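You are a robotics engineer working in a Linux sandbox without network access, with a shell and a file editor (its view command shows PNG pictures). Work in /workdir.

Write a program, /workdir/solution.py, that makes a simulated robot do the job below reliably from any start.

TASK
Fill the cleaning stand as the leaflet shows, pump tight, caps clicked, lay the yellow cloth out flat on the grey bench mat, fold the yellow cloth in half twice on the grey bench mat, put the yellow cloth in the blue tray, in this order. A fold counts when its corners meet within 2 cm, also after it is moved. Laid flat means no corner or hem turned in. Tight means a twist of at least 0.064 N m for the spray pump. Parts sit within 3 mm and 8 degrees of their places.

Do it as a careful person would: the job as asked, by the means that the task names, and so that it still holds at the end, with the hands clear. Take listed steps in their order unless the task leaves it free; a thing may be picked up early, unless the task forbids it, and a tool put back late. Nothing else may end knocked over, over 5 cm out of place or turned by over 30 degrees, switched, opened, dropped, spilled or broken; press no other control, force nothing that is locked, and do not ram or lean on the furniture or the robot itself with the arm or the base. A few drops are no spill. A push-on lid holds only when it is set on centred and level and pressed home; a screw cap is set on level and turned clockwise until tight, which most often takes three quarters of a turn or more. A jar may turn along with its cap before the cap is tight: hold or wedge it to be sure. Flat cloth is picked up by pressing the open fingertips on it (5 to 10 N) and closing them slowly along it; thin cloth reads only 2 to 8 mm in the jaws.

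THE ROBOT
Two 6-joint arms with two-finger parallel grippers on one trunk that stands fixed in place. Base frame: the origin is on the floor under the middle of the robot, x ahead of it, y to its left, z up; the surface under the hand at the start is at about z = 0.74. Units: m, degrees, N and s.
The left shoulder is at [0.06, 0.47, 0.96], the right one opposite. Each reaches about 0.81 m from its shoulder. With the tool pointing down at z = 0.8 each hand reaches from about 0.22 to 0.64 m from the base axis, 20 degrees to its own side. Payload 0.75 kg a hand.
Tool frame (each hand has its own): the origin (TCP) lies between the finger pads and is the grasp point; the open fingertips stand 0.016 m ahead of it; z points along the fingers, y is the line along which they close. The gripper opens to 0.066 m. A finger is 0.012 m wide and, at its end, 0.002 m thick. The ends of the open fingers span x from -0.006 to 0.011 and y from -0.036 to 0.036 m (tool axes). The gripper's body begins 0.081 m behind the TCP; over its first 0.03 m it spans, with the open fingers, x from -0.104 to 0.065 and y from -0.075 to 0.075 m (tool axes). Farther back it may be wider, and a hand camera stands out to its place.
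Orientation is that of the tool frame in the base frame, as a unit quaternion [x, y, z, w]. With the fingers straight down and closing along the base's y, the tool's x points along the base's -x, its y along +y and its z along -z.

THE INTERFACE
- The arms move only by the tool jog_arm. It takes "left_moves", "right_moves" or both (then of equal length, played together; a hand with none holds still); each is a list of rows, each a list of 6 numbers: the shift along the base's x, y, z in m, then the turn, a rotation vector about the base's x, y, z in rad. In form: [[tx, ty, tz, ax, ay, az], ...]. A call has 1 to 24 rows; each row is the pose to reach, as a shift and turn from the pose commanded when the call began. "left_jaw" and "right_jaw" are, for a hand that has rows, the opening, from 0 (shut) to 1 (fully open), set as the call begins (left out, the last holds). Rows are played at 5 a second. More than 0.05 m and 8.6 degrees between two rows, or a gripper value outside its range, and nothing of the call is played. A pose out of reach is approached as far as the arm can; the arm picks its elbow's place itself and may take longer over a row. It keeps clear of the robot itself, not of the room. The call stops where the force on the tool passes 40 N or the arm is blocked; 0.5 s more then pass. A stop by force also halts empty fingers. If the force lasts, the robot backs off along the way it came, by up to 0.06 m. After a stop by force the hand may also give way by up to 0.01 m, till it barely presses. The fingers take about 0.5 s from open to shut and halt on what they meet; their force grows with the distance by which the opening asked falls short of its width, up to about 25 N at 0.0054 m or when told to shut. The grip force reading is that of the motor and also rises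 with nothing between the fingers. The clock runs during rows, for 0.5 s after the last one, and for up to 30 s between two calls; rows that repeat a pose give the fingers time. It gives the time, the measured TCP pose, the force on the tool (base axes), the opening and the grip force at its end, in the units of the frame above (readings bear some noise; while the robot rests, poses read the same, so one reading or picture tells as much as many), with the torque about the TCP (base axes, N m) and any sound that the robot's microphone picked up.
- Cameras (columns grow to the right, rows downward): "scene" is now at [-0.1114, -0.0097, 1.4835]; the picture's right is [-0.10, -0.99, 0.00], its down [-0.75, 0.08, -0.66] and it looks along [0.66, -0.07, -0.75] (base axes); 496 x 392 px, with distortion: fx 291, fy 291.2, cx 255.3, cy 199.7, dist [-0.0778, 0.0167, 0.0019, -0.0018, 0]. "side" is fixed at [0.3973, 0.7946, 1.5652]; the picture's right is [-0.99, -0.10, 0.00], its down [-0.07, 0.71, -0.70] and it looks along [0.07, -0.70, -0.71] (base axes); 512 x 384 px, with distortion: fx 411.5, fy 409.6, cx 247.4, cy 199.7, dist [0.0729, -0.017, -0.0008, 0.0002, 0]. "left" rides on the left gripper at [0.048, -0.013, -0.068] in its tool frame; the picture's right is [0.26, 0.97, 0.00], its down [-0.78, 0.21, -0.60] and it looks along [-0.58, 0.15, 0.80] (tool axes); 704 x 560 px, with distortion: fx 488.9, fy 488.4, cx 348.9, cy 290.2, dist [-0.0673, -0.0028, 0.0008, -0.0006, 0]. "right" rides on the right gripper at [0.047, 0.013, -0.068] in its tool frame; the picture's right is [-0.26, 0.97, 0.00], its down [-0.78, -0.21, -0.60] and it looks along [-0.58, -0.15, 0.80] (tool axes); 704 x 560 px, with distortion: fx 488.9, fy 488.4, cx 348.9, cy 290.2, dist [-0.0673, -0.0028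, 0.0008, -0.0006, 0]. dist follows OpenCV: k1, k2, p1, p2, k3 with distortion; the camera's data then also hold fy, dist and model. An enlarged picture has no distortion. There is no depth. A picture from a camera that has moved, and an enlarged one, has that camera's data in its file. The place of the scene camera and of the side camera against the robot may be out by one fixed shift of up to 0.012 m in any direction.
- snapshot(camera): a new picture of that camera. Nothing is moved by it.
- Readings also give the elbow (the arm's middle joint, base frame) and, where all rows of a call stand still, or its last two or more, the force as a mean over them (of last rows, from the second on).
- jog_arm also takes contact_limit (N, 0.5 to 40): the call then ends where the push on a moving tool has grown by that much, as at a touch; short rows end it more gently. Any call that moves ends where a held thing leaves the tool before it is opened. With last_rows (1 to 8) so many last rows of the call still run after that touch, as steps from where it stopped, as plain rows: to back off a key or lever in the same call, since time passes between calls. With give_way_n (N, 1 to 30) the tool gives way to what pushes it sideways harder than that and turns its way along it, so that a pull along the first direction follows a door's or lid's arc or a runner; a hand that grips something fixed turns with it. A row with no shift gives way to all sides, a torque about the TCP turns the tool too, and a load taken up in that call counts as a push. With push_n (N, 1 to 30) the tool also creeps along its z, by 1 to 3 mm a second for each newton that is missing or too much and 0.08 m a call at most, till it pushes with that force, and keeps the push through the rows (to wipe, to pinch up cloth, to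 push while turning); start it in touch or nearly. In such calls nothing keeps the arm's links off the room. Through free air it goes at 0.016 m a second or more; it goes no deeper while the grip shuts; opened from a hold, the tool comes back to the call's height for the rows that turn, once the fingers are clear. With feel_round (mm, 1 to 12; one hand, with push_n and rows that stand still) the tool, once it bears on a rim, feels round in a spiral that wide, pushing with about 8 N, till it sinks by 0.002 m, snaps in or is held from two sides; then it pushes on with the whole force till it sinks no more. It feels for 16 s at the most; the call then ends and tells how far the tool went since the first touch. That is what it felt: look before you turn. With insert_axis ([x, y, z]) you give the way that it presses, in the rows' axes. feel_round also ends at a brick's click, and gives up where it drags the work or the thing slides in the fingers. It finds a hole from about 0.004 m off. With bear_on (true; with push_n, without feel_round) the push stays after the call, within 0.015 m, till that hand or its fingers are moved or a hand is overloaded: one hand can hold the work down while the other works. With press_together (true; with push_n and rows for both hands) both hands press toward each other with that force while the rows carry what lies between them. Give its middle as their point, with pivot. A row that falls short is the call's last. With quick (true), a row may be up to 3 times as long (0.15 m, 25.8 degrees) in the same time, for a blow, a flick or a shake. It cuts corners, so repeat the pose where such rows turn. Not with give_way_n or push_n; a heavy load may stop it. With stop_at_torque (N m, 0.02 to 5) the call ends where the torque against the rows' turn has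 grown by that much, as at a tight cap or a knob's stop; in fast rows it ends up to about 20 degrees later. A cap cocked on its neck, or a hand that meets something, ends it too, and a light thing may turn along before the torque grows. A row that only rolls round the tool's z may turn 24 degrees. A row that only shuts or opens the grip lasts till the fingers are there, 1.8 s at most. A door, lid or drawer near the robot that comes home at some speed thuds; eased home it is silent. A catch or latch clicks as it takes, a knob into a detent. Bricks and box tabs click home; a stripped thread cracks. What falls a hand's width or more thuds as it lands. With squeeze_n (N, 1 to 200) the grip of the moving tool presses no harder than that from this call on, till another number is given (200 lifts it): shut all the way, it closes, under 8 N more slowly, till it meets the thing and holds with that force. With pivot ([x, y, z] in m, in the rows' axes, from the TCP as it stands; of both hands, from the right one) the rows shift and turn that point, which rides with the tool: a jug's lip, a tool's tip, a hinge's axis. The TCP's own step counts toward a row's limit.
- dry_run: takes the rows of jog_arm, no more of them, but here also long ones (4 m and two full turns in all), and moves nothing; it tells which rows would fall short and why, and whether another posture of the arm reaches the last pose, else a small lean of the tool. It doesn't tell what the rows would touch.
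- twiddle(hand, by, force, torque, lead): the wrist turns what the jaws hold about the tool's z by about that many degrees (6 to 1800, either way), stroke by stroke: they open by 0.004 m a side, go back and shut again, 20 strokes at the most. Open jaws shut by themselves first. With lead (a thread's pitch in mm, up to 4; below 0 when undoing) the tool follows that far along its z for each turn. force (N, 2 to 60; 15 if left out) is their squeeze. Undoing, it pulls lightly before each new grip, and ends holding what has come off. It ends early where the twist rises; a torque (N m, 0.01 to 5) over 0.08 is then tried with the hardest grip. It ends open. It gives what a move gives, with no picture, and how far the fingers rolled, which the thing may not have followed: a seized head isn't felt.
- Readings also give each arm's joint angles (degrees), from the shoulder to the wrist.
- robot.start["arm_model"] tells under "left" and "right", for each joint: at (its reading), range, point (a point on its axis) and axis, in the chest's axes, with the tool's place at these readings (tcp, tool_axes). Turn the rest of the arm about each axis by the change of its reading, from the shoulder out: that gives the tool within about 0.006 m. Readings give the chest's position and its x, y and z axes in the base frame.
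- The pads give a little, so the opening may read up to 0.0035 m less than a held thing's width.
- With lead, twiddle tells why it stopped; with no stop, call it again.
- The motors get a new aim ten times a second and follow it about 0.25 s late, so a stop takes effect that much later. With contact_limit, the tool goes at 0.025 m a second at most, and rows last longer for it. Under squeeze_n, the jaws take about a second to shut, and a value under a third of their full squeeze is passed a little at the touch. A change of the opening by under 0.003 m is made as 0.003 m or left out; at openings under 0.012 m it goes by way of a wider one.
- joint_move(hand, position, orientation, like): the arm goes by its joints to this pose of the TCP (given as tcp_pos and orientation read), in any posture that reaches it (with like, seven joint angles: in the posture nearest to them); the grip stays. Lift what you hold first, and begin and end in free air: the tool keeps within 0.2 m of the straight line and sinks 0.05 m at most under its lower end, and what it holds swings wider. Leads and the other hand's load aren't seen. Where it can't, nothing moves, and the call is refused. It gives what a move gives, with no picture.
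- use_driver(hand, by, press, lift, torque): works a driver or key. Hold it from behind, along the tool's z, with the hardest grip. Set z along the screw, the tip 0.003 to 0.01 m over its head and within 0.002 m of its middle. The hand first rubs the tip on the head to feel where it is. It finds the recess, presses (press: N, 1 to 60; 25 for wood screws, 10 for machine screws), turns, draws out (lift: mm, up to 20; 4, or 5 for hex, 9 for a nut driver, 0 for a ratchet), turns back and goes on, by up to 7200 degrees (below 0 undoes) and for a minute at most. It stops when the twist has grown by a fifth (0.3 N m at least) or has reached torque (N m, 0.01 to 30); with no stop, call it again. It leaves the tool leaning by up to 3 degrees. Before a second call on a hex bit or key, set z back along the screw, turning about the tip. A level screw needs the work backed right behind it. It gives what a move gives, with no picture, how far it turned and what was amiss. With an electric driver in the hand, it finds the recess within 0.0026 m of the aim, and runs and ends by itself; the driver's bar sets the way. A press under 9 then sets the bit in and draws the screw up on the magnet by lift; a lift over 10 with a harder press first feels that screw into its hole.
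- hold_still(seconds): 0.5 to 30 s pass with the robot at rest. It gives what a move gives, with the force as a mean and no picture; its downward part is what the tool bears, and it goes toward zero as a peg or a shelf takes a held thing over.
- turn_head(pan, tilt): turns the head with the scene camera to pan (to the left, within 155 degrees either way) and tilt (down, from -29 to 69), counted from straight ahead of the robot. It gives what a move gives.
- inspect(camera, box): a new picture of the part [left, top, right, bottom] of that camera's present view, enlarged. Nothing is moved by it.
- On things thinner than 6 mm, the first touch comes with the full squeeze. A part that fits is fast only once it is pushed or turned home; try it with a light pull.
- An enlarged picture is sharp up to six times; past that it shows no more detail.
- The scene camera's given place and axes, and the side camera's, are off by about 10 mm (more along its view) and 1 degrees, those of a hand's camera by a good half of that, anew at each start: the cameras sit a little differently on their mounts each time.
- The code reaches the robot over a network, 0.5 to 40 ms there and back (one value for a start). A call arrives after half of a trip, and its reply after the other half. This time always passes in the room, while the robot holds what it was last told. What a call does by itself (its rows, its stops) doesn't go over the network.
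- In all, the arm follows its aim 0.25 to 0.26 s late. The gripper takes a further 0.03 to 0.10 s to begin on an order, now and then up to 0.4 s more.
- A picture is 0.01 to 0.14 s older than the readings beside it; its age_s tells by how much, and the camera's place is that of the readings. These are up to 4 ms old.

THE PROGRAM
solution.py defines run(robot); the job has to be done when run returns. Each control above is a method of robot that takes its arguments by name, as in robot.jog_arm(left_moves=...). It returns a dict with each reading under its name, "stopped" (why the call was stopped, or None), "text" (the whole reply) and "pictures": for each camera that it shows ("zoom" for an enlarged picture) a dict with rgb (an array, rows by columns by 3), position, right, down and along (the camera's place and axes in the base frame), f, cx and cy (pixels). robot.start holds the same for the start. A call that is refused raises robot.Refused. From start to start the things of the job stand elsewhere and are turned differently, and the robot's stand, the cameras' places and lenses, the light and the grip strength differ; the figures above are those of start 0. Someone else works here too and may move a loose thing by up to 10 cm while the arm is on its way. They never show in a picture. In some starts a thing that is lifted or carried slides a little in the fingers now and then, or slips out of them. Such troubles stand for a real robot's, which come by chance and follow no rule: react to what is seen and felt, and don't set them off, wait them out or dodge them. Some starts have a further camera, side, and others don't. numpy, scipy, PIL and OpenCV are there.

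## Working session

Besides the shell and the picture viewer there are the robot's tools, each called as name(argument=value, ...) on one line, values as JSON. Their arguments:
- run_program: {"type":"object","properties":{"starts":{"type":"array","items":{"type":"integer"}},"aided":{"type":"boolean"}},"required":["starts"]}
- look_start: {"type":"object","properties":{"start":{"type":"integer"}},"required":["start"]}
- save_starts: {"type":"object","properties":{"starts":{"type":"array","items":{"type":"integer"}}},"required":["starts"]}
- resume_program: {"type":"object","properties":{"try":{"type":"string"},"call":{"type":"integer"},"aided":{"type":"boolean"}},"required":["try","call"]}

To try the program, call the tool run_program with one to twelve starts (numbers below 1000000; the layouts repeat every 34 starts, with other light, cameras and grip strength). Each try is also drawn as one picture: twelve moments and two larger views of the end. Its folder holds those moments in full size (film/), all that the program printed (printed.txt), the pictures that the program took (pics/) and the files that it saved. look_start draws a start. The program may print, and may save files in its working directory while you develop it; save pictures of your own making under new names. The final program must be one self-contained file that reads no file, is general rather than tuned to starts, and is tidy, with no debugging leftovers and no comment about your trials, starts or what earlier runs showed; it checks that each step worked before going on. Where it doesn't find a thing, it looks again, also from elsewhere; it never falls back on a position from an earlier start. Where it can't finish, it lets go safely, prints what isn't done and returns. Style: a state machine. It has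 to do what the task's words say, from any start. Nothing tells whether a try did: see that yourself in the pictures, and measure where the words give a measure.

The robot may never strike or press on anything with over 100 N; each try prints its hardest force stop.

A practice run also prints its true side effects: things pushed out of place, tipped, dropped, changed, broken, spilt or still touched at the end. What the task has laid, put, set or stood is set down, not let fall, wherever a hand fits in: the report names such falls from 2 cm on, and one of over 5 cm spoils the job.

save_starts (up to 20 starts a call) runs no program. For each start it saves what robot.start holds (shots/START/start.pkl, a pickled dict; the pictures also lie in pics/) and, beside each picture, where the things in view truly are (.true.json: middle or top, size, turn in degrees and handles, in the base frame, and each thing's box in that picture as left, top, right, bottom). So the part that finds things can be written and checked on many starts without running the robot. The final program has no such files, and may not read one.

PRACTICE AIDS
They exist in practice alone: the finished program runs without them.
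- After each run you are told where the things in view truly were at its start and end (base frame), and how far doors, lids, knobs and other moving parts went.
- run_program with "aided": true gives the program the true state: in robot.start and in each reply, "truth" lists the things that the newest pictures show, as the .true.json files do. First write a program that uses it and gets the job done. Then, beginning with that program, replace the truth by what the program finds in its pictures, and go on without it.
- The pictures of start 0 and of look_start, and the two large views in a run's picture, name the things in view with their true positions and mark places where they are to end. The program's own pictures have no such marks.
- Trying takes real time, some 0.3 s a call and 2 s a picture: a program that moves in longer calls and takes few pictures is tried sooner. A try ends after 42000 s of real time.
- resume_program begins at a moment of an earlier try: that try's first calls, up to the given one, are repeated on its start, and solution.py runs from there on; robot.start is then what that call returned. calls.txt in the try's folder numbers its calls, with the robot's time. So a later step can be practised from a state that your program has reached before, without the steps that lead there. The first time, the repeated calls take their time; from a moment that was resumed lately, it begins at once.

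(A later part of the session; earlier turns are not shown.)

View /tmp/m.png

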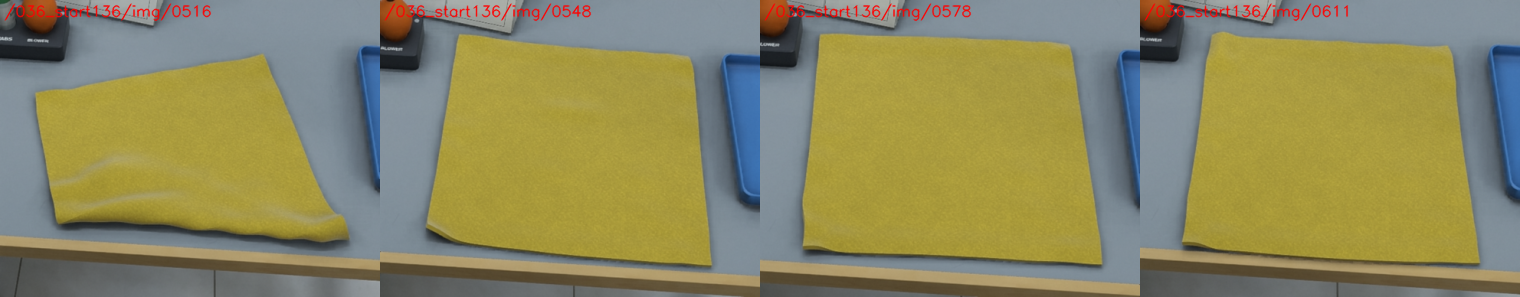

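```bash
cd /workdir/dev; cat ed.py; cat > /tmp/edit1.py <<'E'
from ed import *
# white balance
sub('p00','''    def __init__(self, picture, camera, basis, pose):
        self.rgb, self.camera, self.basis, self.pose = picture["rgb"], camera, basis, pose
        self.postures = {}
''','''    def __init__(self, picture, camera, basis, pose):
        self.rgb, self.camera, self.basis, self.pose = picture["rgb"], camera, basis, pose
        self.postures, self.greys = {}, {}
''')
sub('p40','''        self.heard = ""
''','''        self.greys = {}  # how each camera shows the grey mat
        self.heard = ""
''')
sub('p40','''        view.postures = {hand: (arm.q, arm.width) for hand, arm in self.arms.items()}
''','''        view.postures, view.greys = {hand: (arm.q, arm.width) for hand, arm in self.arms.items()}, self.greys
''')
sub('p60','''def tones(view):
    """Redness, blueness and brightness of each pixel, as logarithms against the grey mat."""
    if "tones" not in view.cache:
        rgb = cv2.GaussianBlur(view.rgb.astype(np.float32), (0, 0), 0.8)
        pixels = view.project(MID_BENCH)
        seen = view.pick(rgb, pixels[view.shows(pixels)])
''','''def bench_colours(view, rgb):
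    """The colours that a picture shows on the middle of the bench, most of which is grey mat."""
    pixels = view.project(MID_BENCH)
    return view.pick(rgb, pixels[view.shows(pixels)])


def tones(view):
    """Redness, blueness and brightness of each pixel, as logarithms against the grey mat."""
    if "tones" not in view.cache:
        rgb = cv2.GaussianBlur((view.rgb * (128 / view.greys.get(view.camera, 128))).astype(np.float32), (0, 0), 0.8)
        seen = bench_colours(view, rgb)
''')
sub('p65','''        wide = cell.view("scene")
        guess''','''        wide = cell.view("scene")
        self.learn_greys([wide])
        guess''')
sub('p65','''        views += self.look_round(stand)
''','''        views += self.look_round(stand)
        self.learn_greys(views[2:])
''')
sub('p65','''    def level(self):''','''    def learn_greys(self, views):
        """Note the colour cast and brightness of the cameras that took these pictures."""
        for camera in {view.camera for view in views}:
            seen = np.concatenate([bench_colours(view, view.rgb) for view in views if view.camera == camera])
            self.cell.greys[camera] = np.median(seen, 0).clip(10)

    def level(self):''')
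# sheen
sub('p80','''    redness, blueness, bright = np.moveaxis(tones(view), -1, 0)
    yellow = (blueness < -0.4) & (redness > -0.15) & (redness < 0.1 - 0.22 * blueness) & (bright > -1.8)
    return cv2.morphologyEx(yellow.astype(np.uint8), cv2.MORPH_OPEN, np.ones((3, 3)))
''','''    """The pixels that have the cloth's colour, or the paler one of its sheen."""
    redness, blueness, bright = np.moveaxis(tones(view), -1, 0)
    hue = (redness > -0.15) & (redness < 0.12 - 0.2 * blueness)
    sheen = cv2.erode((hue & (blueness < -0.2) & (bright > -0.4)).astype(np.uint8), np.ones((3, 3)))
    return cv2.morphologyEx(sheen | hue & (blueness < -0.4) & (bright > -1.8), cv2.MORPH_OPEN, np.ones((3, 3)))
''')
E
python3 /tmp/edit1.py 2>&1 || PYTHONPATH=. python3 /tmp/edit1.py; cat ../parts/p31_fingers.py | sed -n 1,30p
cat > t_grey.py <<'E'
from dv import *
import glob
for d in sorted(glob.glob('/workdir/runs/03[6]_start*')+glob.glob('/workdir/runs/028_start*')):
    R=Run(d.split('/')[-1]); S=R.shots()[:13]; V=[masked(R,n) for n in S]
    out=[]
    for cam,vs in (('scene',V[:1]),('left',[v for v in V if v.camera=='left']),('right',[v for v in V if v.camera=='right'])):
        x=np.concatenate([bench_colours(v,v.rgb) for v in vs]).astype(float); g=np.median(x,0)
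        y=x*128/g; k=(y.mean(1)>70)&(np.ptp(y,axis=1)<0.22*y.mean(1)); out.append('%s %s share %.2f ref %s'%(cam,g,k.mean(),np.median(y[k],0).round()))
    print(d[-12:],' | '.join(out))
E
python3 t_grey.py
```

```text
def sub(f,a,b):
    f='/workdir/parts/'+[x for x in __import__('os').listdir('/workdir/parts') if x.startswith(f)][0]
    s=open(f).read(); assert s.count(a)==1,(f,s.count(a),a); open(f,'w').write(s.replace(a,b))
def cut(f,a,z,b):
    """replace from a up to (not including) z"""
    f='/workdir/parts/'+[x for x in __import__('os').listdir('/workdir/parts') if x.startswith(f)][0]
    s=open(f).read(); assert s.count(a)==1,(f,s.count(a),a); i=s.index(a); j=s.index(z,i+1) if z else len(s); open(f,'w').write(s[:i]+b+s[j:])
Traceback (most recent call last):
  File "/tmp/edit1.py", line 1, in <module>
    from ed import *
ModuleNotFoundError: No module named 'ed'
FINGER_EDGES = np.array([[[7.89, 37.42, 15], [13.02, 48.09, -10]],
                         [[9, 33.18, 16.35], [-1.5, 33.04, 16.12]],
                         [[-2.35, 33.33, 15], [-11.32, 35.82, -10]]]) * MM


class FingerOutline:
    """The straight edges of a hand's open fingers, from the part of its pictures that stays dark."""

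    def __init__(self, views):
        view = views[0]
        bright = cv2.GaussianBlur(np.max([v.rgb.mean(2) for v in views], 0).astype(np.float32), (0, 0), 0.8)
        dark = bright < 0.55 * np.median(bright[:view.size[1] // 5])
        count, labels, stats, _ = cv2.connectedComponentsWithStats(dark.astype(np.uint8))
        largest = 1 + np.argsort(-stats[1:, cv2.CC_STAT_AREA])[:2]
        self.hidden = np.isin(labels, largest)
        self.rays = []
        for label in sorted(largest, key=lambda k: stats[k, cv2.CC_STAT_LEFT]):
            outline = max(cv2.findContours((labels == label).astype(np.uint8), cv2.RETR_EXTERNAL,
                                           cv2.CHAIN_APPROX_NONE)[0], key=len)[:, 0]
            if (rays := self.edges_of(view, bright, outline)) is not None:
                self.rays.append(rays)

    @staticmethod
    def edges_of(view, bright, outline):
        """Two rays on each of the outer edge, the tip's edge and the inner edge of one finger."""
        inward = 1 if outline[:, 0].mean() < view.size[0] / 2 else -1
        corner = (outline @ [0.5 * inward, -1]).argmax()
        top, near = outline[corner], np.roll(outline, len(outline) // 2 - corner, 0)
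        near = near[(length(near - top) < 170) & (near[:, 0] > 3) & (near[:, 0] < view.size[0] - 4)]
        near = near[np.abs(np.arange(len(near)) - length(near - top).argmin()) < 170].astype(float)
028_start144 scene [113. 109. 104.] share 0.67 ref [128. 130. 134.] | left [107. 116. 114.] share 0.67 ref [130. 132. 138.] | right [123. 127. 121.] share 0.69 ref [130. 131. 139.]
028_start146 scene [144. 149. 149.] share 0.68 ref [129. 130. 136.] | left [155. 156. 146.] share 0.63 ref [131. 132. 144.] | right [132. 139. 135.] share 0.65 ref [133. 135. 143.]
028_start173 scene [116. 126. 135.] share 0.67 ref [130. 131. 132.] | left [112. 122. 126.] share 0.64 ref [131. 133. 140.] | right [124. 132. 134.] share 0.68 ref [130. 131. 136.]
028_start195 scene [144. 150. 151.] share 0.62 ref [132. 132. 136.] | left [131. 144. 144.] share 0.61 ref [133. 133. 140.] | right [124. 134. 136.] share 0.61 ref [138. 138. 142.]
/028_start45 scene [118. 118. 115.] share 0.66 ref [129. 131. 139.] | left [113. 110.  95.] share 0.60 ref [133. 138. 160.] | right [120. 120. 111.] share 0.60 ref [133. 138. 152.]
/028_start52 scene [132. 133. 128.] share 0.66 ref [128. 131. 138.] | left [125. 131. 123.] share 0.62 ref [132. 136. 150.] | right [128. 132. 130.] share 0.69 ref [132. 134. 139.]
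/028_start69 scene [145. 144. 145.] share 0.58 ref [132. 134. 132.] | left [142. 140. 135.] share 0.72 ref [133. 133. 135.] | right [141. 140. 132.] share 0.67 ref [130. 133. 140.]
/028_start84 scene [118. 116. 111.] share 0.59 ref [129. 134. 141.] | left [107. 107. 104.] share 0.71 ref [130. 134. 140.] | right [ 99. 102.  95.] share 0.67 ref [131. 133. 143.]
/028_start98 scene [138. 150. 162.] share 0.65 ref [130. 133. 134.] | left [144. 156. 168.] share 0.74 ref [131. 135. 136.] | right [134. 139. 142.] share 0.72 ref [131. 132. 136.]
036_start136 scene [130. 140. 145.] share 0.58 ref [128. 132. 136.] | left [121. 134. 141.] share 0.75 ref [134. 134. 135.] | right [137. 150. 153.] share 0.67 ref [128. 129. 139.]
036_start147 scene [141. 148. 149.] share 0.66 ref [129. 131. 136.] | left [115. 116. 106.] share 0.59 ref [134. 139. 158.] | right [113. 118. 113.] share 0.60 ref [133. 139. 152.]
036_start180 scene [120.  125.  122.5] share 0.67 ref [130. 131. 137.] | left [144. 147. 140.] share 0.65 ref [132. 134. 141.] | right [128. 141. 140.] share 0.64 ref [133. 134. 144.]
036_start207 scene [149. 151. 153.] share 0.67 ref [129. 131. 131.] | left [143. 145. 143.] share 0.67 ref [131. 132. 137.] | right [145. 106.  87.] share 0.66 ref [130. 133. 138.]
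036_start212 scene [142. 149. 156.] share 0.67 ref [129. 131. 133.] | left [135. 139. 139.] share 0.65 ref [129. 131. 138.] | right [147. 154. 157.] share 0.71 ref [129. 130. 135.]
036_start229 scene [144. 148. 144.] share 0.62 ref [131. 132. 135.] | left [145. 144. 130.] share 0.60 ref [133. 135. 145.] | right [137. 141. 137.] share 0.59 ref [134. 136. 140.]
036_start243 scene [116. 120. 124.] share 0.66 ref [131. 133. 132.] | left [124. 127. 115.] share 0.70 ref [134. 137. 155.] | right [120. 121. 113.] share 0.69 ref [130. 133. 143.]
036_start250 scene [169. 173. 172.] share 0.60 ref [130. 131. 130.] | left [164. 167. 159.] share 0.70 ref [132. 133. 138.] | right [161. 164. 153.] share 0.64 ref [128. 130. 141.]
/036_start86 scene [153. 154. 145.] share 0.66 ref [128. 130. 137.] | left [158. 156. 142.] share 0.64 ref [130. 135. 147.] | right [141. 138. 129.] share 0.72 ref [132. 134. 136.]
```

```bash
cd /workdir/dev; cat > /tmp/edit2.py <<'E'
from ed import *
sub('p65','''            self.cell.greys[camera] = np.median(seen, 0).clip(10)
''','''            green = seen[:, 1:2].clip(10)
            self.cell.greys[camera] = np.median(seen / green, 0).clip(0.1) * np.median(green)
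''')
E
PYTHONPATH=. python3 /tmp/edit2.py; sed -i 's/g=np.median(x,0)/G=x[:,1:2].clip(10); g=(np.median(x\/G,0)*np.median(G)).round()/' t_grey.py; python3 t_grey.py | cut -c1-200 | tail -12
python3 - <<'E'
import re
s=open('/workdir/dev/dv.py').read()
if 'def greys' not in s:
    s=s.replace("    def shots(s):","""    def greys(s):
        if not hasattr(s,'_g'):
            s._g={}; b=Bench(type('C',(),dict(greys={}))); V=[masked(s,n) for n in s.shots()[:13]]
            if len(V)==13 and s.L[0][0]=='joint_move' or len(V)==13 and s.shots()[0]<6: b.learn_greys(V[:1]); b.learn_greys(V[3:]); s._g=b.cell.greys
        return s._g
    def shots(s):""")
    s=s.replace("    hide_pieces(v,[p-UP*R.cal.rise for p in P]); return v","    hide_pieces(v,[p-UP*R.cal.rise for p in P]); v.greys=R.greys(); return v")
    open('/workdir/dev/dv.py','w').write(s)
E
cat > t_flat.py <<'E'
"""folds_shown on all judged pictures against the truth"""
from t_ev import *
import io,contextlib
sol.note=lambda *a:None
for run in sys.argv[1:]:
  for d in sorted(glob.glob(f'/workdir/runs/{run}_start*')):
    R=Run(d.split('/')[-1]); out=[]
    for e in events(d):
        if e['tag']!='judge': continue
        t=R.T[e['n']]['yellow cloth']; C=e['C']; D=length((C-np.roll(C,1,0))[:,:2])*1e3
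        if t['lies_open']<0.9 and not e['folds']: continue
        o=Outline(masked(R,e['n']),2**e['folds']); f=folds_shown(o)
        if e['folds']==0: out.append('%d:%.2f/z%.0f/%.0f q%.1f=%s'%(e['n'],t['lies_open'],t['top_z']*1e3-740,D.min(),sorted(c.quality for c in o.corners)[-4:][0],f))
        else: out.append('F%d=%s'%(e['folds'],f))
    print(d[-12:],' '.join(out))
E
python3 t_flat.py 036 028
```

```text
/028_start69 scene [142. 144. 142.] share 0.58 ref [134. 134. 134.] | left [142. 140. 137.] share 0.71 ref [133. 133. 133.] | right [139. 140. 139.] share 0.67 ref [132. 133. 133.]
/028_start84 scene [115. 116. 118.] share 0.58 ref [132. 134. 133.] | left [105. 107. 109.] share 0.70 ref [133. 134. 134.] | right [ 98. 102. 102.] share 0.66 ref [132. 133. 134.]
/028_start98 scene [135. 150. 164.] share 0.65 ref [133. 133. 133.] | left [141. 156. 170.] share 0.74 ref [133. 135. 134.] | right [133. 139. 147.] share 0.72 ref [132. 132. 131.]
036_start136 scene [127. 140. 150.] share 0.58 ref [131. 132. 131.] | left [121. 134. 142.] share 0.75 ref [134. 135. 134.] | right [136. 150. 164.] share 0.67 ref [129. 129. 130.]
036_start147 scene [139. 148. 154.] share 0.65 ref [131. 131. 131.] | left [111. 116. 120.] share 0.59 ref [138. 139. 141.] | right [108. 118. 124.] share 0.60 ref [139. 139. 139.]
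036_start180 scene [119. 125. 128.] share 0.66 ref [131. 131. 131.] | left [143. 147. 148.] share 0.64 ref [133. 134. 134.] | right [126. 141. 150.] share 0.63 ref [135. 134. 134.]
036_start207 scene [148. 151. 154.] share 0.67 ref [130. 131. 130.] | left [141. 145. 148.] share 0.67 ref [133. 132. 132.] | right [143. 106.  90.] share 0.66 ref [132. 133. 134.]
036_start212 scene [140. 149. 160.] share 0.67 ref [131. 131. 130.] | left [133. 139. 147.] share 0.65 ref [131. 131. 131.] | right [146. 154. 163.] share 0.70 ref [130. 130. 130.]
036_start229 scene [142. 148. 148.] share 0.62 ref [133. 132. 132.] | left [143. 144. 139.] share 0.59 ref [135. 135. 135.] | right [135. 141. 141.] share 0.59 ref [137. 136. 136.]
036_start243 scene [114. 120. 122.] share 0.67 ref [134. 133. 134.] | left [121. 127. 130.] share 0.68 ref [139. 138. 138.] | right [118. 121. 121.] share 0.68 ref [132. 133. 133.]
036_start250 scene [167. 173. 170.] share 0.60 ref [132. 131. 132.] | left [162. 167. 166.] share 0.70 ref [134. 133. 133.] | right [159. 164. 166.] share 0.64 ref [130. 130. 130.]
/036_start86 scene [151. 154. 151.] share 0.66 ref [130. 130. 131.] | left [153. 156. 154.] share 0.63 ref [136. 135. 135.] | right [140. 138. 132.] share 0.72 ref [133. 134. 133.]
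036_start136 286:0.99/z9/289 q0.7=0 F1=1 F2=2 F2=None 548:1.00/z19/289 q0.2=None 578:1.00/z11/291 q0.4=None 611:1.00/z10/288 q0.2=None 642:1.00/z11/291 q0.5=0 F1=1
036_start147 381:0.99/z8/290 q0.7=0 F1=1 F2=2 F2=None 535:1.00/z12/290 q0.6=0 F1=1 F2=1 F2=1 F2=2 F2=2
036_start180 371:1.00/z9/290 q0.6=0 F1=1 F2=2 F2=None 649:1.00/z10/288 q0.7=0 F1=1 F2=2 F2=2
036_start207 
036_start212 376:0.93/z27/247 q0.8=None 407:1.00/z10/291 q0.8=0 F1=1 F2=2 F2=None 530:1.00/z11/289 q0.7=0 F1=1 F2=2 F2=2
036_start229 384:1.00/z8/292 q0.8=0 F1=None 626:1.00/z11/293 q0.9=0 F1=None
036_start243 400:0.97/z34/284 q0.6=0 F1=1 F2=2 F2=2 F2=None 575:0.99/z17/280 q0.9=0 F1=1 F2=2 F2=2
036_start250 300:0.99/z18/286 q0.9=0 F1=1 F2=2 F2=2 F2=2 F2=2 F2=None 520:1.00/z8/291 q0.9=0 F1=1 F2=2 F2=2
/036_start86 429:0.99/z13/288 q0.8=0 F1=1 F2=1 F2=2 F2=None 618:1.00/z10/288 q0.8=0 F1=1
028_start144 313:1.00/z10/291 q0.6=0 F1=1 F2=2 F2=2 F2=2
028_start146 349:0.90/z28/217 q0.5=None 382:1.00/z10/291 q0.6=0 F1=1 F2=1 F2=1 F2=2 F2=2 F2=2
028_start173 323:0.96/z28/276 q0.9=None 353:1.00/z12/292 q0.5=0 F1=1 F2=2 F2=2 F2=2
028_start195 453:1.00/z9/293 q0.8=0 F1=None 553:1.00/z10/293 q0.8=0 F1=None 679:1.00/z9/293 q0.9=0 F1=1 F1=None
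/028_start45 384:1.00/z8/294 q0.8=0 F1=1 F2=2 F2=2
/028_start52 483:0.99/z11/290 q0.7=0 510:0.99/z10/288 q0.6=0 540:1.00/z8/286 q0.7=0 F1=1 F1=None 666:0.99/z11/286 q0.7=0 F1=1 F1=None
/028_start69 366:0.98/z18/278 q0.7=None 397:1.00/z7/291 q0.5=0 F1=1 F2=2 F2=2 F2=2
/028_start84 383:0.99/z15/288 q0.7=0 F1=1 F2=1 F2=1 F2=2 F2=2 653:1.00/z13/287 q0.4=None 685:1.00/z13/292 q0.7=0 F1=1
/028_start98 340:1.00/z10/291 q0.7=0 F1=1 F2=2 F2=2 636:0.98/z8/294 q1.0=0 F1=1 F2=2 F2=2
```

```bash
cd /workdir/dev; R=../runs/036_start; python3 mont.py /tmp/m.png 4 380 ${R}243/img/0400.png ${R}243/img/0575.png ${R}250/img/0300.png ../runs/028_start173/img/0323.png; python3 tn.py 036_243 400 400 'TRUE|SHAPE'; python3 tn.py 036_243 575 575 'TRUE|SHAPE'; python3 - <<'E'
from dv import *
R=Run('036_start243'); print(R.T[400]['yellow cloth']); print(R.T[len(R.T)-1]['yellow cloth'])
E
```

```text
[400 499s] TRUE judge open 0.97 top 0.774 [ 285 -186 743 578 -187 747 583 100 772 299 110 750] d01 12 23 30 02 13 [293 288 285 296 414 408]
[400 499s] SHAPE [294.74 294.05 290.84 305.82] [405.62 432.16] fill 1.000 area 0.974 [(1.0), (0.6), (0.9), (1.0)]
[575 747s] TRUE judge open 0.99 top 0.757 [ 562 -188 757 555 92 757 262 99 744 275 -195 746] d01 12 23 30 02 13 [280 293 294 287 415 401]
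[575 747s] SHAPE [294.69 294.06 283.52 305.27] [423.69 408.82] fill 0.993 area 0.955 [(1.0), (0.9), (1.0), (1.0)]
{'name': 'yellow cloth', 'centre': [0.435, -0.041, 0.744], 'corners': [[0.578, -0.187, 0.747], [0.583, 0.1, 0.772], [0.299, 0.11, 0.75], [0.285, -0.186, 0.743]], 'top_z': 0.774, 'own_corners': [[0.285, -0.186, 0.743], [0.578, -0.187, 0.747], [0.583, 0.1, 0.772], [0.299, 0.11, 0.75]], 'lies_open': 0.97}
{'name': 'yellow cloth', 'centre': [0.441, -0.334, 0.757], 'corners': [[0.513, -0.265, 0.773], [0.374, -0.255, 0.751], [0.362, -0.402, 0.757], [0.518, -0.408, 0.759]], 'top_z': 0.774, 'own_corners': [[0.5, -0.406, 0.749], [0.501, -0.411, 0.774], [0.518, -0.408, 0.759], [0.511, -0.391, 0.753]], 'lies_open': 0.27}
```

View /tmp/m.png

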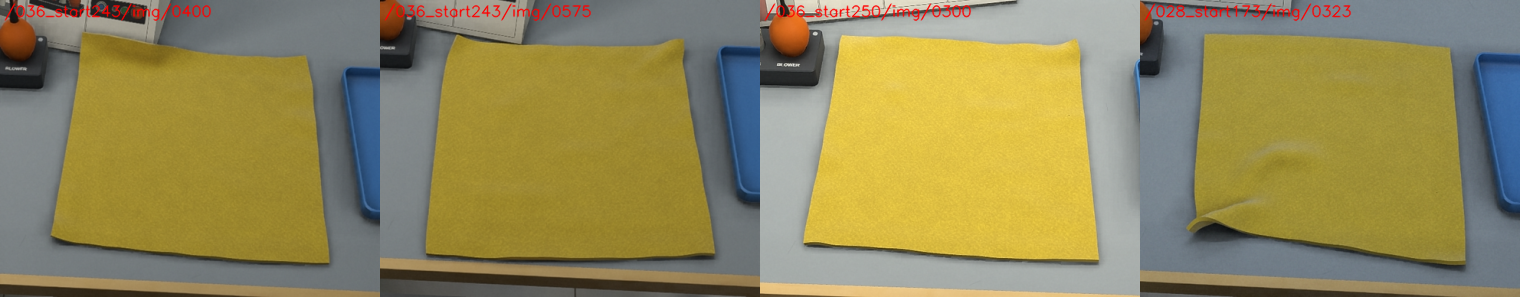

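```bash
cd /workdir/dev; cat > /tmp/edit3.py <<'E'
from ed import *
sub('p90','''    if square and outline.area > 0.93 * CLOTH_SIDE ** 2 and sides.min() > 0.281 and sides.max() < 0.32:
''','''    level = np.ptp(length(quad[:2] - quad[2:])) < 0.02  # a raised corner seems to lie farther off
    if square and level and outline.area > 0.93 * CLOTH_SIDE ** 2 and sides.min() > 0.281 and sides.max() < 0.32:
''')
sub('p90','''        self.folder.put_down()
        if self.fitter.load:''','''        with suppress(Trouble):
            self.folder.put_down()
        if self.fitter.load:''')
sub('p85','''                if not end or abs(last) < 150 * DEG and abs(last - first) < np.pi:''',
 '''                if max(abs(first), abs(last)) < 150 * DEG and abs(last - first) < np.pi:''')
sub('p85','''        pinches = self.near_pinches(quad, 2)
        spots, ahead''','''        pinches = self.near_pinches(quad, 2, {hand: (corner + AHEAD * 0.1, 0) for hand, corner in zip(HANDS, quad)})
        spots, ahead''')
sub('p85','''quad[[3, 2]] + shift - ahead * 0.105''','''quad[[3, 2]] + shift - ahead * 0.118''')
sub('p85','''        if pinches["right"].layers == 2 and self.cell.arms["right"].width < TWO_LAYERS:
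            raise Trouble("the fingers have caught one layer only")
''','')
sub('p85','''HIGHEST_HOLD, FLAP_LEAN, TWO_LAYERS = 0.145, 10 * DEG, 0.0052''','''HIGHEST_HOLD, FLAP_LEAN = 0.145, 10 * DEG''')
sub('p85','''        stations += [(ends.mean(0) + left * back, z, 1)
                     for back, z in ((0, HANGING + 0.002), (0.028, HANGING - 0.01), (0.09, HANGING - 0.04), (0.19, 0.12))]
''','''        stations += [(ends.mean(0) + left * back, z, 1) for back, z in HALF_LAY]
''')
sub('p85','''        stations += [(hung + (ends.mean(0) - hung) * share, HANGING + 0.045, share) for share in (1 / 3, 2 / 3, 1)]
''','''        over = ends.mean(0) + left * HALF_LAY[0][0]
        stations += [(hung + (over - hung) * share, HANGING + 0.045, share) for share in (1 / 3, 2 / 3, 1)]
''')
sub('p85','''STRIP_MISSES =''','''# The hanging cloth is drawn along while its hem comes down, so that this is not turned under: how far, and how high.
HALF_LAY = [(-0.012, HANGING + 0.01), (0.03, HANGING - 0.002), (0.06, HANGING - 0.014), (0.1, HANGING - 0.04), (0.19, 0.12)]
STRIP_MISSES =''')
sub('p85','''        self.sweep(waypoints[:-4], 0.025)
        self.sweep(waypoints[-4:], 0.015)
''','''        self.sweep(waypoints[:-len(HALF_LAY)], 0.025)
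        self.sweep(waypoints[-len(HALF_LAY):], 0.015)
''')
sub('p85','''        for share in (0.65, 0.3, 0):
            self.cell.grip({hand: pinch.opening * share for hand, pinch in pinches.items()}, 1 if share else 2)
''','''        """Shut the fingers in steps; on several layers the hand follows inward, lest the top one be dragged off the rest."""
        arms, solve = self.cell.arms, self.cell.calibration.joints_for
        steps = {hand: solve(hand, pinch.tool.shifted(pinch.inward * pinch.creep / 3)) - solve(hand, pinch.tool)
                 for hand, pinch in pinches.items()}
        for share in (0.65, 0.3, 0):
            self.cell.play({hand: [arms[hand].aim + steps[hand]] * (1 if share else 2) for hand in pinches},
                           {hand: pinch.opening * share for hand, pinch in pinches.items()})
''')
sub('p85','''        self.tool, self.yaw, self.pinned = None, 0.0, None
''','''        self.creep = PINCH_CREEP[layers] * (gap > 0)
        self.tool, self.yaw, self.pinned = None, 0.0, None
''')
sub('p85','''

def cheapest(''','''PINCH_CREEP = {1: 0, 2: 0.012, 4: 0}


def cheapest(''')
cut('p85','''    def land_strip(self, pinches, ends, width):''','''        for _ in range(2):
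            end = ends[1]''','''    def land_strip(self, pinches, ends, width):
        """Draw the held end over the lying half, and again and farther while that half is too long; returns its ends.

        Only the right end has corners. Under the held end, the right hand's camera alone can tell where they are.
        """
        way = pinches["right"].inward
        left = np.cross(UP, way)

        def sighted(reach):
            return self.sight_corners(ends[1:], [unit(left - way)], reach, 2, ["right"])[0] - ends[1]

        end = self.sight_corners(ends, [unit(-left - way), unit(left - way)], 0.03, 2, ["scene", "right"])[1]
        ends, farther = np.array([end + left * width, end]), 0.0
        self.draw_over(pinches, ends, 0.11)
        for backs in ([0.08, 0.05, 0.028], [0.012, 0]):
            ends = ends + sighted(0.016)
            self.draw_over(pinches, ends, *backs)
''')
sub('p85','''sighted(0.02, "right") @ way''','''sighted(0.016) @ way''')
E
PYTHONPATH=. python3 /tmp/edit3.py; sed -i 's/^PINCH_STEP = \(.*\)\n//' ../parts/p85_cloth.py; sed -n 10,16p ../parts/p85_cloth.py
cat > t_sg5.py <<'E'
"""replay of fold 2's sightings with the present code"""
from t_ev import *
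sol.note=lambda *a:None
for r in folds(sys.argv[1]):
    if r['layers']!=2: continue
    R=Run(r['dir']); c0=r['corners']['C']; seen=r['corners']['data']
    o=np.argsort(length((c0-seen[1])[:,:2])); O,I=sorted(o[:2],key=lambda i:c0[i,2]); B,T=sorted(o[2:],key=lambda i:c0[i,2])
    n=max(e['n'] for e in events(R.dir) if e['tag']=='judge' and e['n']<r['corners']['n']); quad=Outline(masked(R,n),2).quad()
    ahead=unit(quad[2:].mean(0)-quad[:2].mean(0))
    ends=r['folded']['ends']; al=unit(ends[1]-ends[0]); way=np.cross(UP,al); left=-al; F=np.array([way,al])*1e3; f=lambda v:F@v
    bias=f(seen[1])-np.array([min(f(c0[O])[0],f(c0[I])[0]),max(f(c0[O])[1],f(c0[I])[1])])
    moved=(r['ends'][0]['tips']['right'][0]-r['taken']['tips']['right'][0])@ahead
    g=quad[[3,2]]+ahead*(moved-0.118); err=lambda p,e:f(p)-bias-np.maximum(f(e['C'][B]),f(e['C'][T]))
    out=['guess',err(g[1],r['ends'][0])]; n=r['ends'][0]['n']
    g,h=square_corners([Outline(masked(R,m),2) for m in(n-1,n)],g,[unit(-left-way),unit(left-way)],0.03,0.07); g=g[1:]; out+=[h,err(g[0],r['ends'][0])]
    for e in r['ends'][1:4]:
        g,h=square_corners([Outline(masked(R,e['n']),2)],g,[unit(left-way)],0.016,0.07); out+=[h,err(g[0],e)]
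    print(r['dir'][9:].rjust(3),*out)
E
python3 t_sg5.py 036
```

```text
LEAST_GAP, GOOD_GAP = 0.036, 0.06  # between the two arms
PINCH_STEP = {1: 0.003, 2: 0.0105, 4: 0.015}  # by how much the finger on so many layers stands higher than the one beside them
PINCH_CREEP = {1: 0, 2: 0.012, 4: 0}


def cheapest(planner, options):
    """The plan, without its cost, for the best of the options; the planner raises Trouble where it finds none."""
136 guess [  1. -10.] 6 [ 2. -1.] 1 [ 6. -2.] 2 [ 3. -1.] 1 [ 2. -1.]
147 guess [ 6. -5.] 5 [8. 0.] 1 [11.  0.] 1 [4. 0.] 1 [ 4. -1.]
147 guess [ -1. -19.] 5 [ 0. -3.] 0 [10. -3.] 1 [ 5. -3.] 1 [ 6. -4.]
180 guess [-8.  9.] 5 [4. 1.] 0 [12.  0.] 1 [12. -1.] 2 [3. 1.]
180 guess [ 7. -3.] 6 [ 5. -0.] 0 [10.  0.] 1 [9. 1.] 2 [ 4. -2.]
212 guess [-2. -9.] 6 [ 3. -0.] 0 [9. 1.] 1 [2. 1.] 1 [1. 1.]
212 guess [-5. -8.] 6 [ 4. -3.] 0 [ 9. -3.] 1 [ 2. -3.] 1 [ 1. -3.]
243 guess [  2. -16.] 5 [ 4. -1.] 1 [ 6. -3.] 1 [ 1. -3.] 1 [ 1. -3.]
243 guess [  2. -11.] 6 [ 7. -4.] 1 [ 9. -0.] 1 [ 5. -0.] 1 [5. 0.]
250 guess [ 0. -5.] 5 [ 5. -3.] 1 [ 8. -4.] 2 [ 4. -3.] 1 [ 4. -3.]
250 guess [ -8. -11.] 5 [ 3. -2.] 1 [ 4. -2.] 2 [ 2. -3.] 1 [ 2. -1.]
 86 guess [-3. -2.] 6 [-2.  0.] 1 [ 5. -3.] 1 [ 1. -3.] 1 [ 3. -3.]
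```

```bash
cd /workdir/dev; cat e_res.py | cut -c1-260; cat resumes.json; cat mk.py | cut -c1-200; python3 t_ev.py 030 031 032 033 034 | cut -c1-260
```

```text
exec(open('/workdir/dev/e_common.py').read())
exec(open('/workdir/dev/e_probe.py').read())
def resumed(robot,run,n):
    global JOB
    pics={c:robot.snapshot(camera=c) for c in ('left','right','scene')}
    robot.start=dict(robot.hold_still(seconds=0.5),pictures={c:r['pictures'][c] for c,r in pics.items()})
    JOB=J=Job(robot); d='/workdir/runs/'+run; v=pickle.load(open(d+'/cal.pkl','rb')); pickle.dump(v,open('cal.pkl','wb'))
    restore(J.bench,d+'/state/%04d.pkl'%n); J.cell.calibration.rise=v[30:].sum()
    for h in HANDS: J.cell.anchor(h,PARKED[h])
    return J
def stack(tag,F,order=None):
    C=np.array(TAP.truth['yellow cloth']['own_corners']); o=np.argsort(C[:,2]) if order is None else order
    A=np.array([F.open_sides[1],F.open_sides[0]])*1e3; tip=F.tip('right').p
    print(tag,'B',(C[o[0]]*1e3).round(),'TIO-B',((C[o[1:]]-C[o[0]])@A.T).round().ravel(),'z',(C[o,2]*1e3-740).round(),'max %.0f'%(length((C[:,None]-C[None])[...,:2]).max()*1e3),'tip-B',((tip-C[o[0]])@A.T).round(),'%.0f'%(tip[2]*1e3-740))
    return o
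{"35":["028_start98",374,1,175]}
"""mk.py exp.py -> solution.py = parts + experiment (which defines exp(robot))"""
import sys,build
src=build.source().replace('def run(robot)','def run_job(robot)')
src+='\n\nimport sys,traceback,pickle,time\nsys.path.insert(0,"/workdir/dev")\nfrom harness import Tap\ncv2.setNumThreads(1)\n'+open(sys.argv[1]).read()+'''
def run(robot):
    global note,TAP
    TAP=Tap(robot); note=TAP.note
    try: exp(TAP)
    except Exception: note(traceback.format_exc())
    TAP.end()
'''
open('/workdir/solution.py','w').write(src); compile(src,'solution.py','exec')
98 41 F2 I-O0 [13. -0.] T-B0 [ 7. -6.] w [5. 7.] bias [2. 1.] sighterr [ 3. -1.] Bmv [-2.  0.] [0. 0.] [0. 0.] after-B: T [ 4. -3.] I [-6.  8.] O [-191. -137.] I,O-tip-flap [-19.   4.] [-203. -141.] max 237
45 41 F2 I-O0 [13.  2.] T-B0 [ 4. -3.] w [6. 6.] bias [ 3. -0.] sighterr [-27.   1.] Bmv [-4.  1.] [0. 0.] [0. 0.] after-B: T [ 3. -3.] I [-24.   5.] O [-41.  -2.] I,O-tip-flap [-10.   1.] [-27.  -6.] max 44
98 41 F2 I-O0 [13. -0.] T-B0 [ 6. -6.] w [6. 6.] bias [1. 1.] sighterr [-1. 10.] Bmv [0. 3.] [0. 0.] [0. 0.] after-B: T [ 8. -6.] I [ 9. 15.] O [-6. 16.] I,O-tip-flap [-8.  0.] [-23.   1.] max 26
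45 43 F2 I-O0 [13.  2.] T-B0 [ 4. -3.] w [6. 5.] bias [3. 0.] sighterr [ 6. -8.] Bmv [-4.  8.] [0. 0.] [0. 0.] after-B: T [ 2. -2.] I [ 3. -3.] O [-13.  -9.] I,O-tip-flap [-17.   1.] [-32.  -6.] max 17
98 41 F2 I-O0 [13. -0.] T-B0 [ 6. -6.] w [6. 6.] bias [1. 1.] sighterr [2. 9.] Bmv [-3.  3.] [0. 0.] [0. 0.] after-B: T [ 5. -4.] I [-4. 11.] O [-18.  11.] I,O-tip-flap [-20.  -1.] [-34.  -2.] max 27
```

```bash
cd /workdir/dev; cat > e21.py <<'E'
exec(open('/workdir/dev/e_res.py').read())
import json
def exp(robot):
    num=int(os.getcwd().split('/')[-1][:3]); run,n,folds,code=json.load(open('/workdir/dev/resumes.json'))[str(num)]
    J=resumed(robot,run,n); J.folds_made=folds; t0=TAP.t; J.resume=J.survey=J.judge_cloth
    J.fastened={n for a,n in STEPS}
    MOST_TRIES.update(unfold=0,spread=0,fold=1,stow=1,recover=1); exec(code,globals())
    J.run()
E
python3 - <<'E'
from ed import *
sub('p85','''        ends, farther = np.array([end + left * width, end]), 0.0
''','''        ends, farther = np.array([end + left * width, end]) - way * 0.004, 0.0
''')
import json
json.dump({"37":["028_start98",374,1,"PINCH_CREEP[2]=0.012;PINCH_CREEP[4]=0.012;STACK_LENGTH=0.16;AIM_PAST[2]=dict.fromkeys(HANDS,(0.004,0.0))"],
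"38":["028_start45",416,1,"PINCH_CREEP[2]=0.012;PINCH_CREEP[4]=0.012;STACK_LENGTH=0.16;AIM_PAST[2]=dict.fromkeys(HANDS,(0.004,0.0))"]},open('resumes.json','w'))
E
python3 mk.py e21.py; sed -n 1,12p mock3.py | cut -c1-200; timeout 500 python3 mock3.py e9.py 2>&1 | tail -5 | cut -c1-200; python3 mk.py e21.py
```

```text
"""mock run with the probes of e9"""
import os,sys
os.makedirs('/tmp/x_start3',exist_ok=True)
from mock import *
os.chdir('/tmp/x_start3')
G=sol.__dict__; G.update(pickle=pickle,sys=sys); exec(open('/workdir/dev/'+sys.argv[1]).read(),G)
M=Mock(); G['TAP']=M; J=G["JOB"]=G.get("Trial",Job)(M); b,tr=layout(3); real=G['probe']
for n in MOUNTS: b.things[n].pose=seat_of(n,b.things[MOUNTS[n][0]])
J.bench.things,J.bench.mat=b.things,b.mat; J.folder=G.get('XFolder',Folder)(J.bench); F=J.folder; pl=F.work_place()+UP*0.004; X,Y=AHEAD,LEFT
sol.note=lambda *a:0; sol.hem_gap=lambda *a:0.01; sol.TWO_LAYERS=0
def rect(x0,x1,y0,y1): M.poly=np.array([pl+X*x0+Y*y1,pl+X*x0+Y*y0,pl+X*x1+Y*y0,pl+X*x1+Y*y1])
def probe(tag,*a):
judge_cloth 0 1; spread 0 3; judge_cloth 42 37; fold 45 40; judge_cloth 80 72; check_corners 85 75; fold 92 80; judge_cloth 120 112; check_corners 124 115; stow 130 118; judge_cloth 159 144; check_cor
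```

resume_program(try="028_start98", call=374, aided=true)

```text
start 98: the program ran to its end; ended at 501 s after 8 calls; force stops 0; side effects: none; picture: runs/038_start98/film.png
truly, at the start (base frame, m): spray bottle middle [0.54, 0.237, 0.781], turned -68.0 degrees; swab tube middle [0.487, 0.278, 0.778], turned 22.0 degrees; dust blower middle [0.413, 0.303, 0.799], turned -177.0 degrees; dust brush middle [0.353, 0.21, 0.799], turned -67.0 degrees; spray pump middle [0.417, -0.051, 0.753], turned 148.0 degrees; blue cap middle [0.378, 0.051, 0.751], turned 1.0 degrees; green cap middle [0.392, 0.368, 0.748], turned -109.0 degrees; yellow cloth middle [0.576, -0.165, 0.758], its own corners [[0.55, -0.077, 0.743], [0.61, -0.152, 0.743], [0.696, -0.254, 0.743], [0.448, -0.176, 0.743]], 34% lying open; grey bench mat top [0.645, -0.07, 0.74], turned -90.0 degrees; care tray top [0.495, -0.382, 0.744], turned -90.0 degrees; drilled block middle [0.365, 0.183, 0.772], turned -67.0 degrees; blue tray middle [0.495, -0.382, 0.751], turned -90.0 degrees
truly, at the end (base frame, m): spray bottle middle [0.599, 0.257, 0.786], turned -91.0 degrees; swab tube middle [0.599, 0.173, 0.783], turned 106.0 degrees; dust blower middle [0.599, 0.126, 0.804], turned -46.0 degrees; dust brush middle [0.6, 0.209, 0.8], turned 2.0 degrees; spray pump middle [0.599, 0.257, 0.803], turned 73.0 degrees; blue cap middle [0.599, 0.257, 0.841], turned 26.0 degrees; green cap middle [0.599, 0.173, 0.819], turned -152.0 degrees; yellow cloth middle [0.478, -0.096, 0.746], its own corners [[0.336, -0.161, 0.755], [0.626, -0.169, 0.75], [0.619, -0.174, 0.743], [0.323, -0.16, 0.743]], 52% lying open; grey bench mat top [0.645, -0.07, 0.74], turned -90.0 degrees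; care tray top [0.495, -0.382, 0.744], turned -90.0 degrees; phone frame middle [0.395, 0.545, 0.756], turned -90.0 degrees; thumb nut middle [0.435, 0.707, 0.751], turned -90.0 degrees; press bar middle [0.363, 0.795, 0.756], turned -90.0 degrees; glass back middle [0.5, 0.545, 0.753], turned -90.0 degrees; large parts board middle [0.514, 0.545, 0.746], turned -90.0 degrees; blue tray middle [0.495, -0.382, 0.751], turned -90.0 degrees
```

resume_program(try="028_start45", call=416, aided=true)

```text
start 45: the program ran to its end; ended at 545 s after 0 calls; force stops 0; side effects: none; picture: runs/039_start45/film.png
truly, at the start (base frame, m): spray bottle middle [0.393, -0.144, 0.781], turned -6.0 degrees; swab tube middle [0.453, 0.052, 0.778], turned -118.0 degrees; dust blower middle [0.455, 0.144, 0.799], turned -20.0 degrees; dust brush middle [0.343, 0.137, 0.799], turned -98.0 degrees; spray pump middle [0.375, -0.013, 0.753], turned 119.0 degrees; blue cap middle [0.446, -0.001, 0.751], turned 121.0 degrees; green cap middle [0.457, 0.219, 0.748], turned 142.0 degrees; yellow cloth middle [0.513, -0.234, 0.761], its own corners [[0.501, -0.145, 0.743], [0.539, -0.239, 0.743], [0.611, -0.341, 0.743], [0.441, -0.183, 0.753]], 24% lying open; grey bench mat top [0.595, -0.17, 0.74], turned -90.0 degrees; care tray top [0.445, -0.482, 0.744], turned -90.0 degrees; drilled block middle [0.339, 0.107, 0.772], turned -98.0 degrees; blue tray middle [0.445, -0.482, 0.751], turned -90.0 degrees
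truly, at the end (base frame, m): spray bottle middle [0.549, 0.157, 0.786], turned -33.0 degrees; swab tube middle [0.549, 0.073, 0.783], turned 122.0 degrees; dust blower middle [0.55, 0.026, 0.804], turned -45.0 degrees; dust brush middle [0.549, 0.109, 0.8], turned -111.0 degrees; spray pump middle [0.549, 0.157, 0.803], turned 70.0 degrees; blue cap middle [0.549, 0.157, 0.841], turned 137.0 degrees; green cap middle [0.549, 0.073, 0.819], turned 85.0 degrees; yellow cloth middle [0.44, -0.173, 0.746], its own corners [[0.3, -0.245, 0.754], [0.588, -0.242, 0.75], [0.584, -0.245, 0.743], [0.287, -0.242, 0.744]], 53% lying open; grey bench mat top [0.595, -0.17, 0.74], turned -90.0 degrees; care tray top [0.445, -0.482, 0.744], turned -90.0 degrees; press bar middle [0.313, 0.695, 0.756], turned -90.0 degrees; phone frame middle [0.345, 0.445, 0.756], turned -90.0 degrees; thumb nut middle [0.385, 0.607, 0.751], turned -90.0 degrees; press parts board middle [0.353, 0.695, 0.746], turned -90.0 degrees; blue tray middle [0.445, -0.482, 0.751], turned -90.0 degrees; press pad middle [0.385, 0.757, 0.754], turned -90.0 degrees
```

```bash
cd /workdir/dev; tail -3 ../runs/038_start98/notes.txt | cut -c1-200; python3 - <<'E'
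import json
d=json.load(open('resumes.json')); json.dump({"98":d["37"],"45":d["38"]},open('resumes.json','w'))
s=open('e21.py').read().replace("num=int(os.getcwd().split('/')[-1][:3]); ","").replace("[str(num)]","[str(S)]"); open('e21.py','w').write(s)
E
python3 mk.py e21.py
```

```text
[8 501s] STATE finish None
[8 501s] Not done: lay the cloth out flat, fold the cloth, fold the cloth again, put the cloth in the tray.
[8 501s] END wall 12 cpu 2
```

resume_program(try="028_start98", call=374, aided=true)

```text
start 98: the program ran to its end; ended at 590 s after 76 calls; force stops 0; side effects: none; picture: runs/040_start98/film.png
truly, at the start (base frame, m): spray bottle middle [0.54, 0.237, 0.781], turned -68.0 degrees; swab tube middle [0.487, 0.278, 0.778], turned 22.0 degrees; dust blower middle [0.413, 0.303, 0.799], turned -177.0 degrees; dust brush middle [0.353, 0.21, 0.799], turned -67.0 degrees; spray pump middle [0.417, -0.051, 0.753], turned 148.0 degrees; blue cap middle [0.378, 0.051, 0.751], turned 1.0 degrees; green cap middle [0.392, 0.368, 0.748], turned -109.0 degrees; yellow cloth middle [0.576, -0.165, 0.758], its own corners [[0.55, -0.077, 0.743], [0.61, -0.152, 0.743], [0.696, -0.254, 0.743], [0.448, -0.176, 0.743]], 34% lying open; grey bench mat top [0.645, -0.07, 0.74], turned -90.0 degrees; care tray top [0.495, -0.382, 0.744], turned -90.0 degrees; drilled block middle [0.365, 0.183, 0.772], turned -67.0 degrees; blue tray middle [0.495, -0.382, 0.751], turned -90.0 degrees
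truly, at the end (base frame, m): spray bottle middle [0.599, 0.257, 0.786], turned -91.0 degrees; swab tube middle [0.599, 0.173, 0.783], turned 106.0 degrees; dust blower middle [0.599, 0.126, 0.804], turned -46.0 degrees; dust brush middle [0.6, 0.209, 0.8], turned 2.0 degrees; spray pump middle [0.599, 0.257, 0.803], turned 73.0 degrees; blue cap middle [0.599, 0.257, 0.841], turned 26.0 degrees; green cap middle [0.599, 0.173, 0.819], turned -152.0 degrees; yellow cloth middle [0.497, -0.375, 0.756], its own corners [[0.565, -0.453, 0.76], [0.57, -0.446, 0.753], [0.559, -0.447, 0.747], [0.548, -0.446, 0.781]], 28% lying open; grey bench mat top [0.645, -0.07, 0.74], turned -90.0 degrees; care tray top [0.495, -0.382, 0.744], turned -90.0 degrees; phone frame middle [0.395, 0.545, 0.756], turned -90.0 degrees; thumb nut middle [0.435, 0.707, 0.751], turned -90.0 degrees; press bar middle [0.363, 0.795, 0.756], turned -90.0 degrees; glass back middle [0.5, 0.545, 0.753], turned -90.0 degrees; large parts board middle [0.514, 0.545, 0.746], turned -90.0 degrees; blue tray middle [0.495, -0.382, 0.751], turned -90.0 degrees
```

resume_program(try="028_start45", call=416, aided=true)

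```text
start 45: the program ran to its end; ended at 636 s after 77 calls; force stops 0; side effects: none; picture: runs/041_start45/film.png
truly, at the start (base frame, m): spray bottle middle [0.393, -0.144, 0.781], turned -6.0 degrees; swab tube middle [0.453, 0.052, 0.778], turned -118.0 degrees; dust blower middle [0.455, 0.144, 0.799], turned -20.0 degrees; dust brush middle [0.343, 0.137, 0.799], turned -98.0 degrees; spray pump middle [0.375, -0.013, 0.753], turned 119.0 degrees; blue cap middle [0.446, -0.001, 0.751], turned 121.0 degrees; green cap middle [0.457, 0.219, 0.748], turned 142.0 degrees; yellow cloth middle [0.513, -0.234, 0.761], its own corners [[0.501, -0.145, 0.743], [0.539, -0.239, 0.743], [0.611, -0.341, 0.743], [0.441, -0.183, 0.753]], 24% lying open; grey bench mat top [0.595, -0.17, 0.74], turned -90.0 degrees; care tray top [0.445, -0.482, 0.744], turned -90.0 degrees; drilled block middle [0.339, 0.107, 0.772], turned -98.0 degrees; blue tray middle [0.445, -0.482, 0.751], turned -90.0 degrees
truly, at the end (base frame, m): spray bottle middle [0.549, 0.157, 0.786], turned -33.0 degrees; swab tube middle [0.549, 0.073, 0.783], turned 122.0 degrees; dust blower middle [0.55, 0.026, 0.804], turned -45.0 degrees; dust brush middle [0.549, 0.109, 0.8], turned -111.0 degrees; spray pump middle [0.549, 0.157, 0.803], turned 70.0 degrees; blue cap middle [0.549, 0.157, 0.841], turned 137.0 degrees; green cap middle [0.549, 0.073, 0.819], turned 85.0 degrees; yellow cloth middle [0.442, -0.474, 0.756], its own corners [[0.516, -0.542, 0.759], [0.523, -0.538, 0.752], [0.516, -0.541, 0.747], [0.499, -0.537, 0.777]], 26% lying open; grey bench mat top [0.595, -0.17, 0.74], turned -90.0 degrees; care tray top [0.445, -0.482, 0.744], turned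 -90.0 degrees; press bar middle [0.313, 0.695, 0.756], turned -90.0 degrees; phone frame middle [0.345, 0.445, 0.756], turned -90.0 degrees; thumb nut middle [0.385, 0.607, 0.751], turned -90.0 degrees; press parts board middle [0.353, 0.695, 0.746], turned -90.0 degrees; blue tray middle [0.445, -0.482, 0.751], turned -90.0 degrees; press pad middle [0.385, 0.757, 0.754], turned -90.0 degrees
```

```bash
cd /workdir/dev; python3 t_ev.py 040 041 | cut -c1-260; python3 t_p2.py 040 041; for r in 040_98 041_45; do python3 tn.py $r 0 200 'pinched|lying|gaps|Trouble|TRUE judge|BUG|ends'; done
```

```text
98 44 F2 I-O0 [13. -0.] T-B0 [ 6. -6.] w [8. 5.] bias [1. 1.] sighterr [ 2. -3.] Bmv [-2.  3.] [0. 0.] [0. 0.] after-B: T [ 7. -5.] I [-2. -1.] O [-14.  -7.] I,O-tip-flap [-10.  -1.] [-21.  -7.] max 20
45 45 F2 I-O0 [13.  2.] T-B0 [ 4. -3.] w [9. 8.] bias [3. 1.] sighterr [ 1. -2.] Bmv [-9.  0.] [0. 0.] [0. 0.] after-B: T [ 4. -3.] I [0. 1.] O [-15.  -5.] I,O-tip-flap [-6. -1.] [-21.  -7.] max 19
040  98 16 w [8. 5.] I-O0 [13.  0. 12.] seen-O [1. 1.] outer [ -3. -25.   2.] inner [ 49. -24.  12.] tilt 19 Fz  9 after O [-6. 14. 11.] I [-4. 21. 22.] ends
041  45 16 w [9. 8.] I-O0 [13.  2. 10.] seen-O [3. 3.] outer [ -5. -22.   1.] inner [ 47. -21.  11.] tilt 15 Fz  6 after O [-6. 12. 10.] I [-10.  17.  26.] ends
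[8 501s] TRUE judge open 0.52 top 0.761 [ 336 -161 755 626 -169 750 619 -174 743 323 -160 743] d01 12 23 30 02 13 [290 11 296 18 284 303]
[12 508s] gaps [ 0. 8. 34.5]
[23 524s] pinched [('left', ([ 9.03, -3.15, 0.37]), 0.009), ('right', ([ 7.87, 0.12, -1.32]), 0.005)]
[27 527s] ends 4 [[ 8.05 -6.83] [ 0.4 -6.48]]
[29 529s] ends 1 [[0.04 0.42]]
[31 532s] ends 2 [[-0.58 -0.39]]
[33 533s] ends 1 [[ 1.84 -0.18]]
[34 533s] lying 0.14644699071550096 -17.61891206984875
[44 544s] TRUE judge open 0.27 top 0.781 [ 477 -172 755 486 -169 749 479 -173 743 466 -165 768] d01 12 23 30 02 13 [11 10 29 18 12 28]
[46 547s] gaps [ 0. 18.]
[56 558s] pinched [('right', ([-5.4 , 9.05, 1.08]), 0.0088)]
[71 579s] TRUE judge open 0.28 top 0.781 [ 565 -453 760 570 -446 753 559 -447 747 548 -446 781] d01 12 23 30 02 13 [11 13 36 28 16 36]
[73 583s] gaps [ 0. 19.]
[8 548s] TRUE judge open 0.53 top 0.762 [ 300 -245 754 588 -242 750 584 -245 743 287 -242 744] d01 12 23 30 02 13 [288 9 297 17 284 301]
[12 554s] gaps [ 0. 5. 13.5]
[24 571s] pinched [('left', ([ 7.71, -1.86, -1.22]), 0.0095), ('right', ([ 8.55, -2.41, -1.43]), 0.0082)]
[28 575s] ends 4 [[11.44 4.33] [ 6.24 4.36]]
[30 577s] ends 1 [[0.04 0.84]]
[32 580s] ends 2 [[-3.72 0.72]]
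[34 581s] ends 1 [[-0.64 0.03]]
[35 581s] lying 0.14864276150926484 -14.764410037955717
[45 591s] TRUE judge open 0.27 top 0.781 [ 433 -239 757 437 -235 749 433 -238 743 418 -232 764] d01 12 23 30 02 13 [10 8 26 18 14 24]
[47 595s] gaps [ 0. 19.5]
[57 605s] pinched [('right', ([-6.79, 8.57, -0.1 ]), 0.0099)]
[72 625s] TRUE judge open 0.26 top 0.778 [ 516 -542 759 523 -538 752 516 -541 747 499 -537 777] d01 12 23 30 02 13 [11 9 35 25 12 35]
[74 629s] gaps [ 0. 22.]
```

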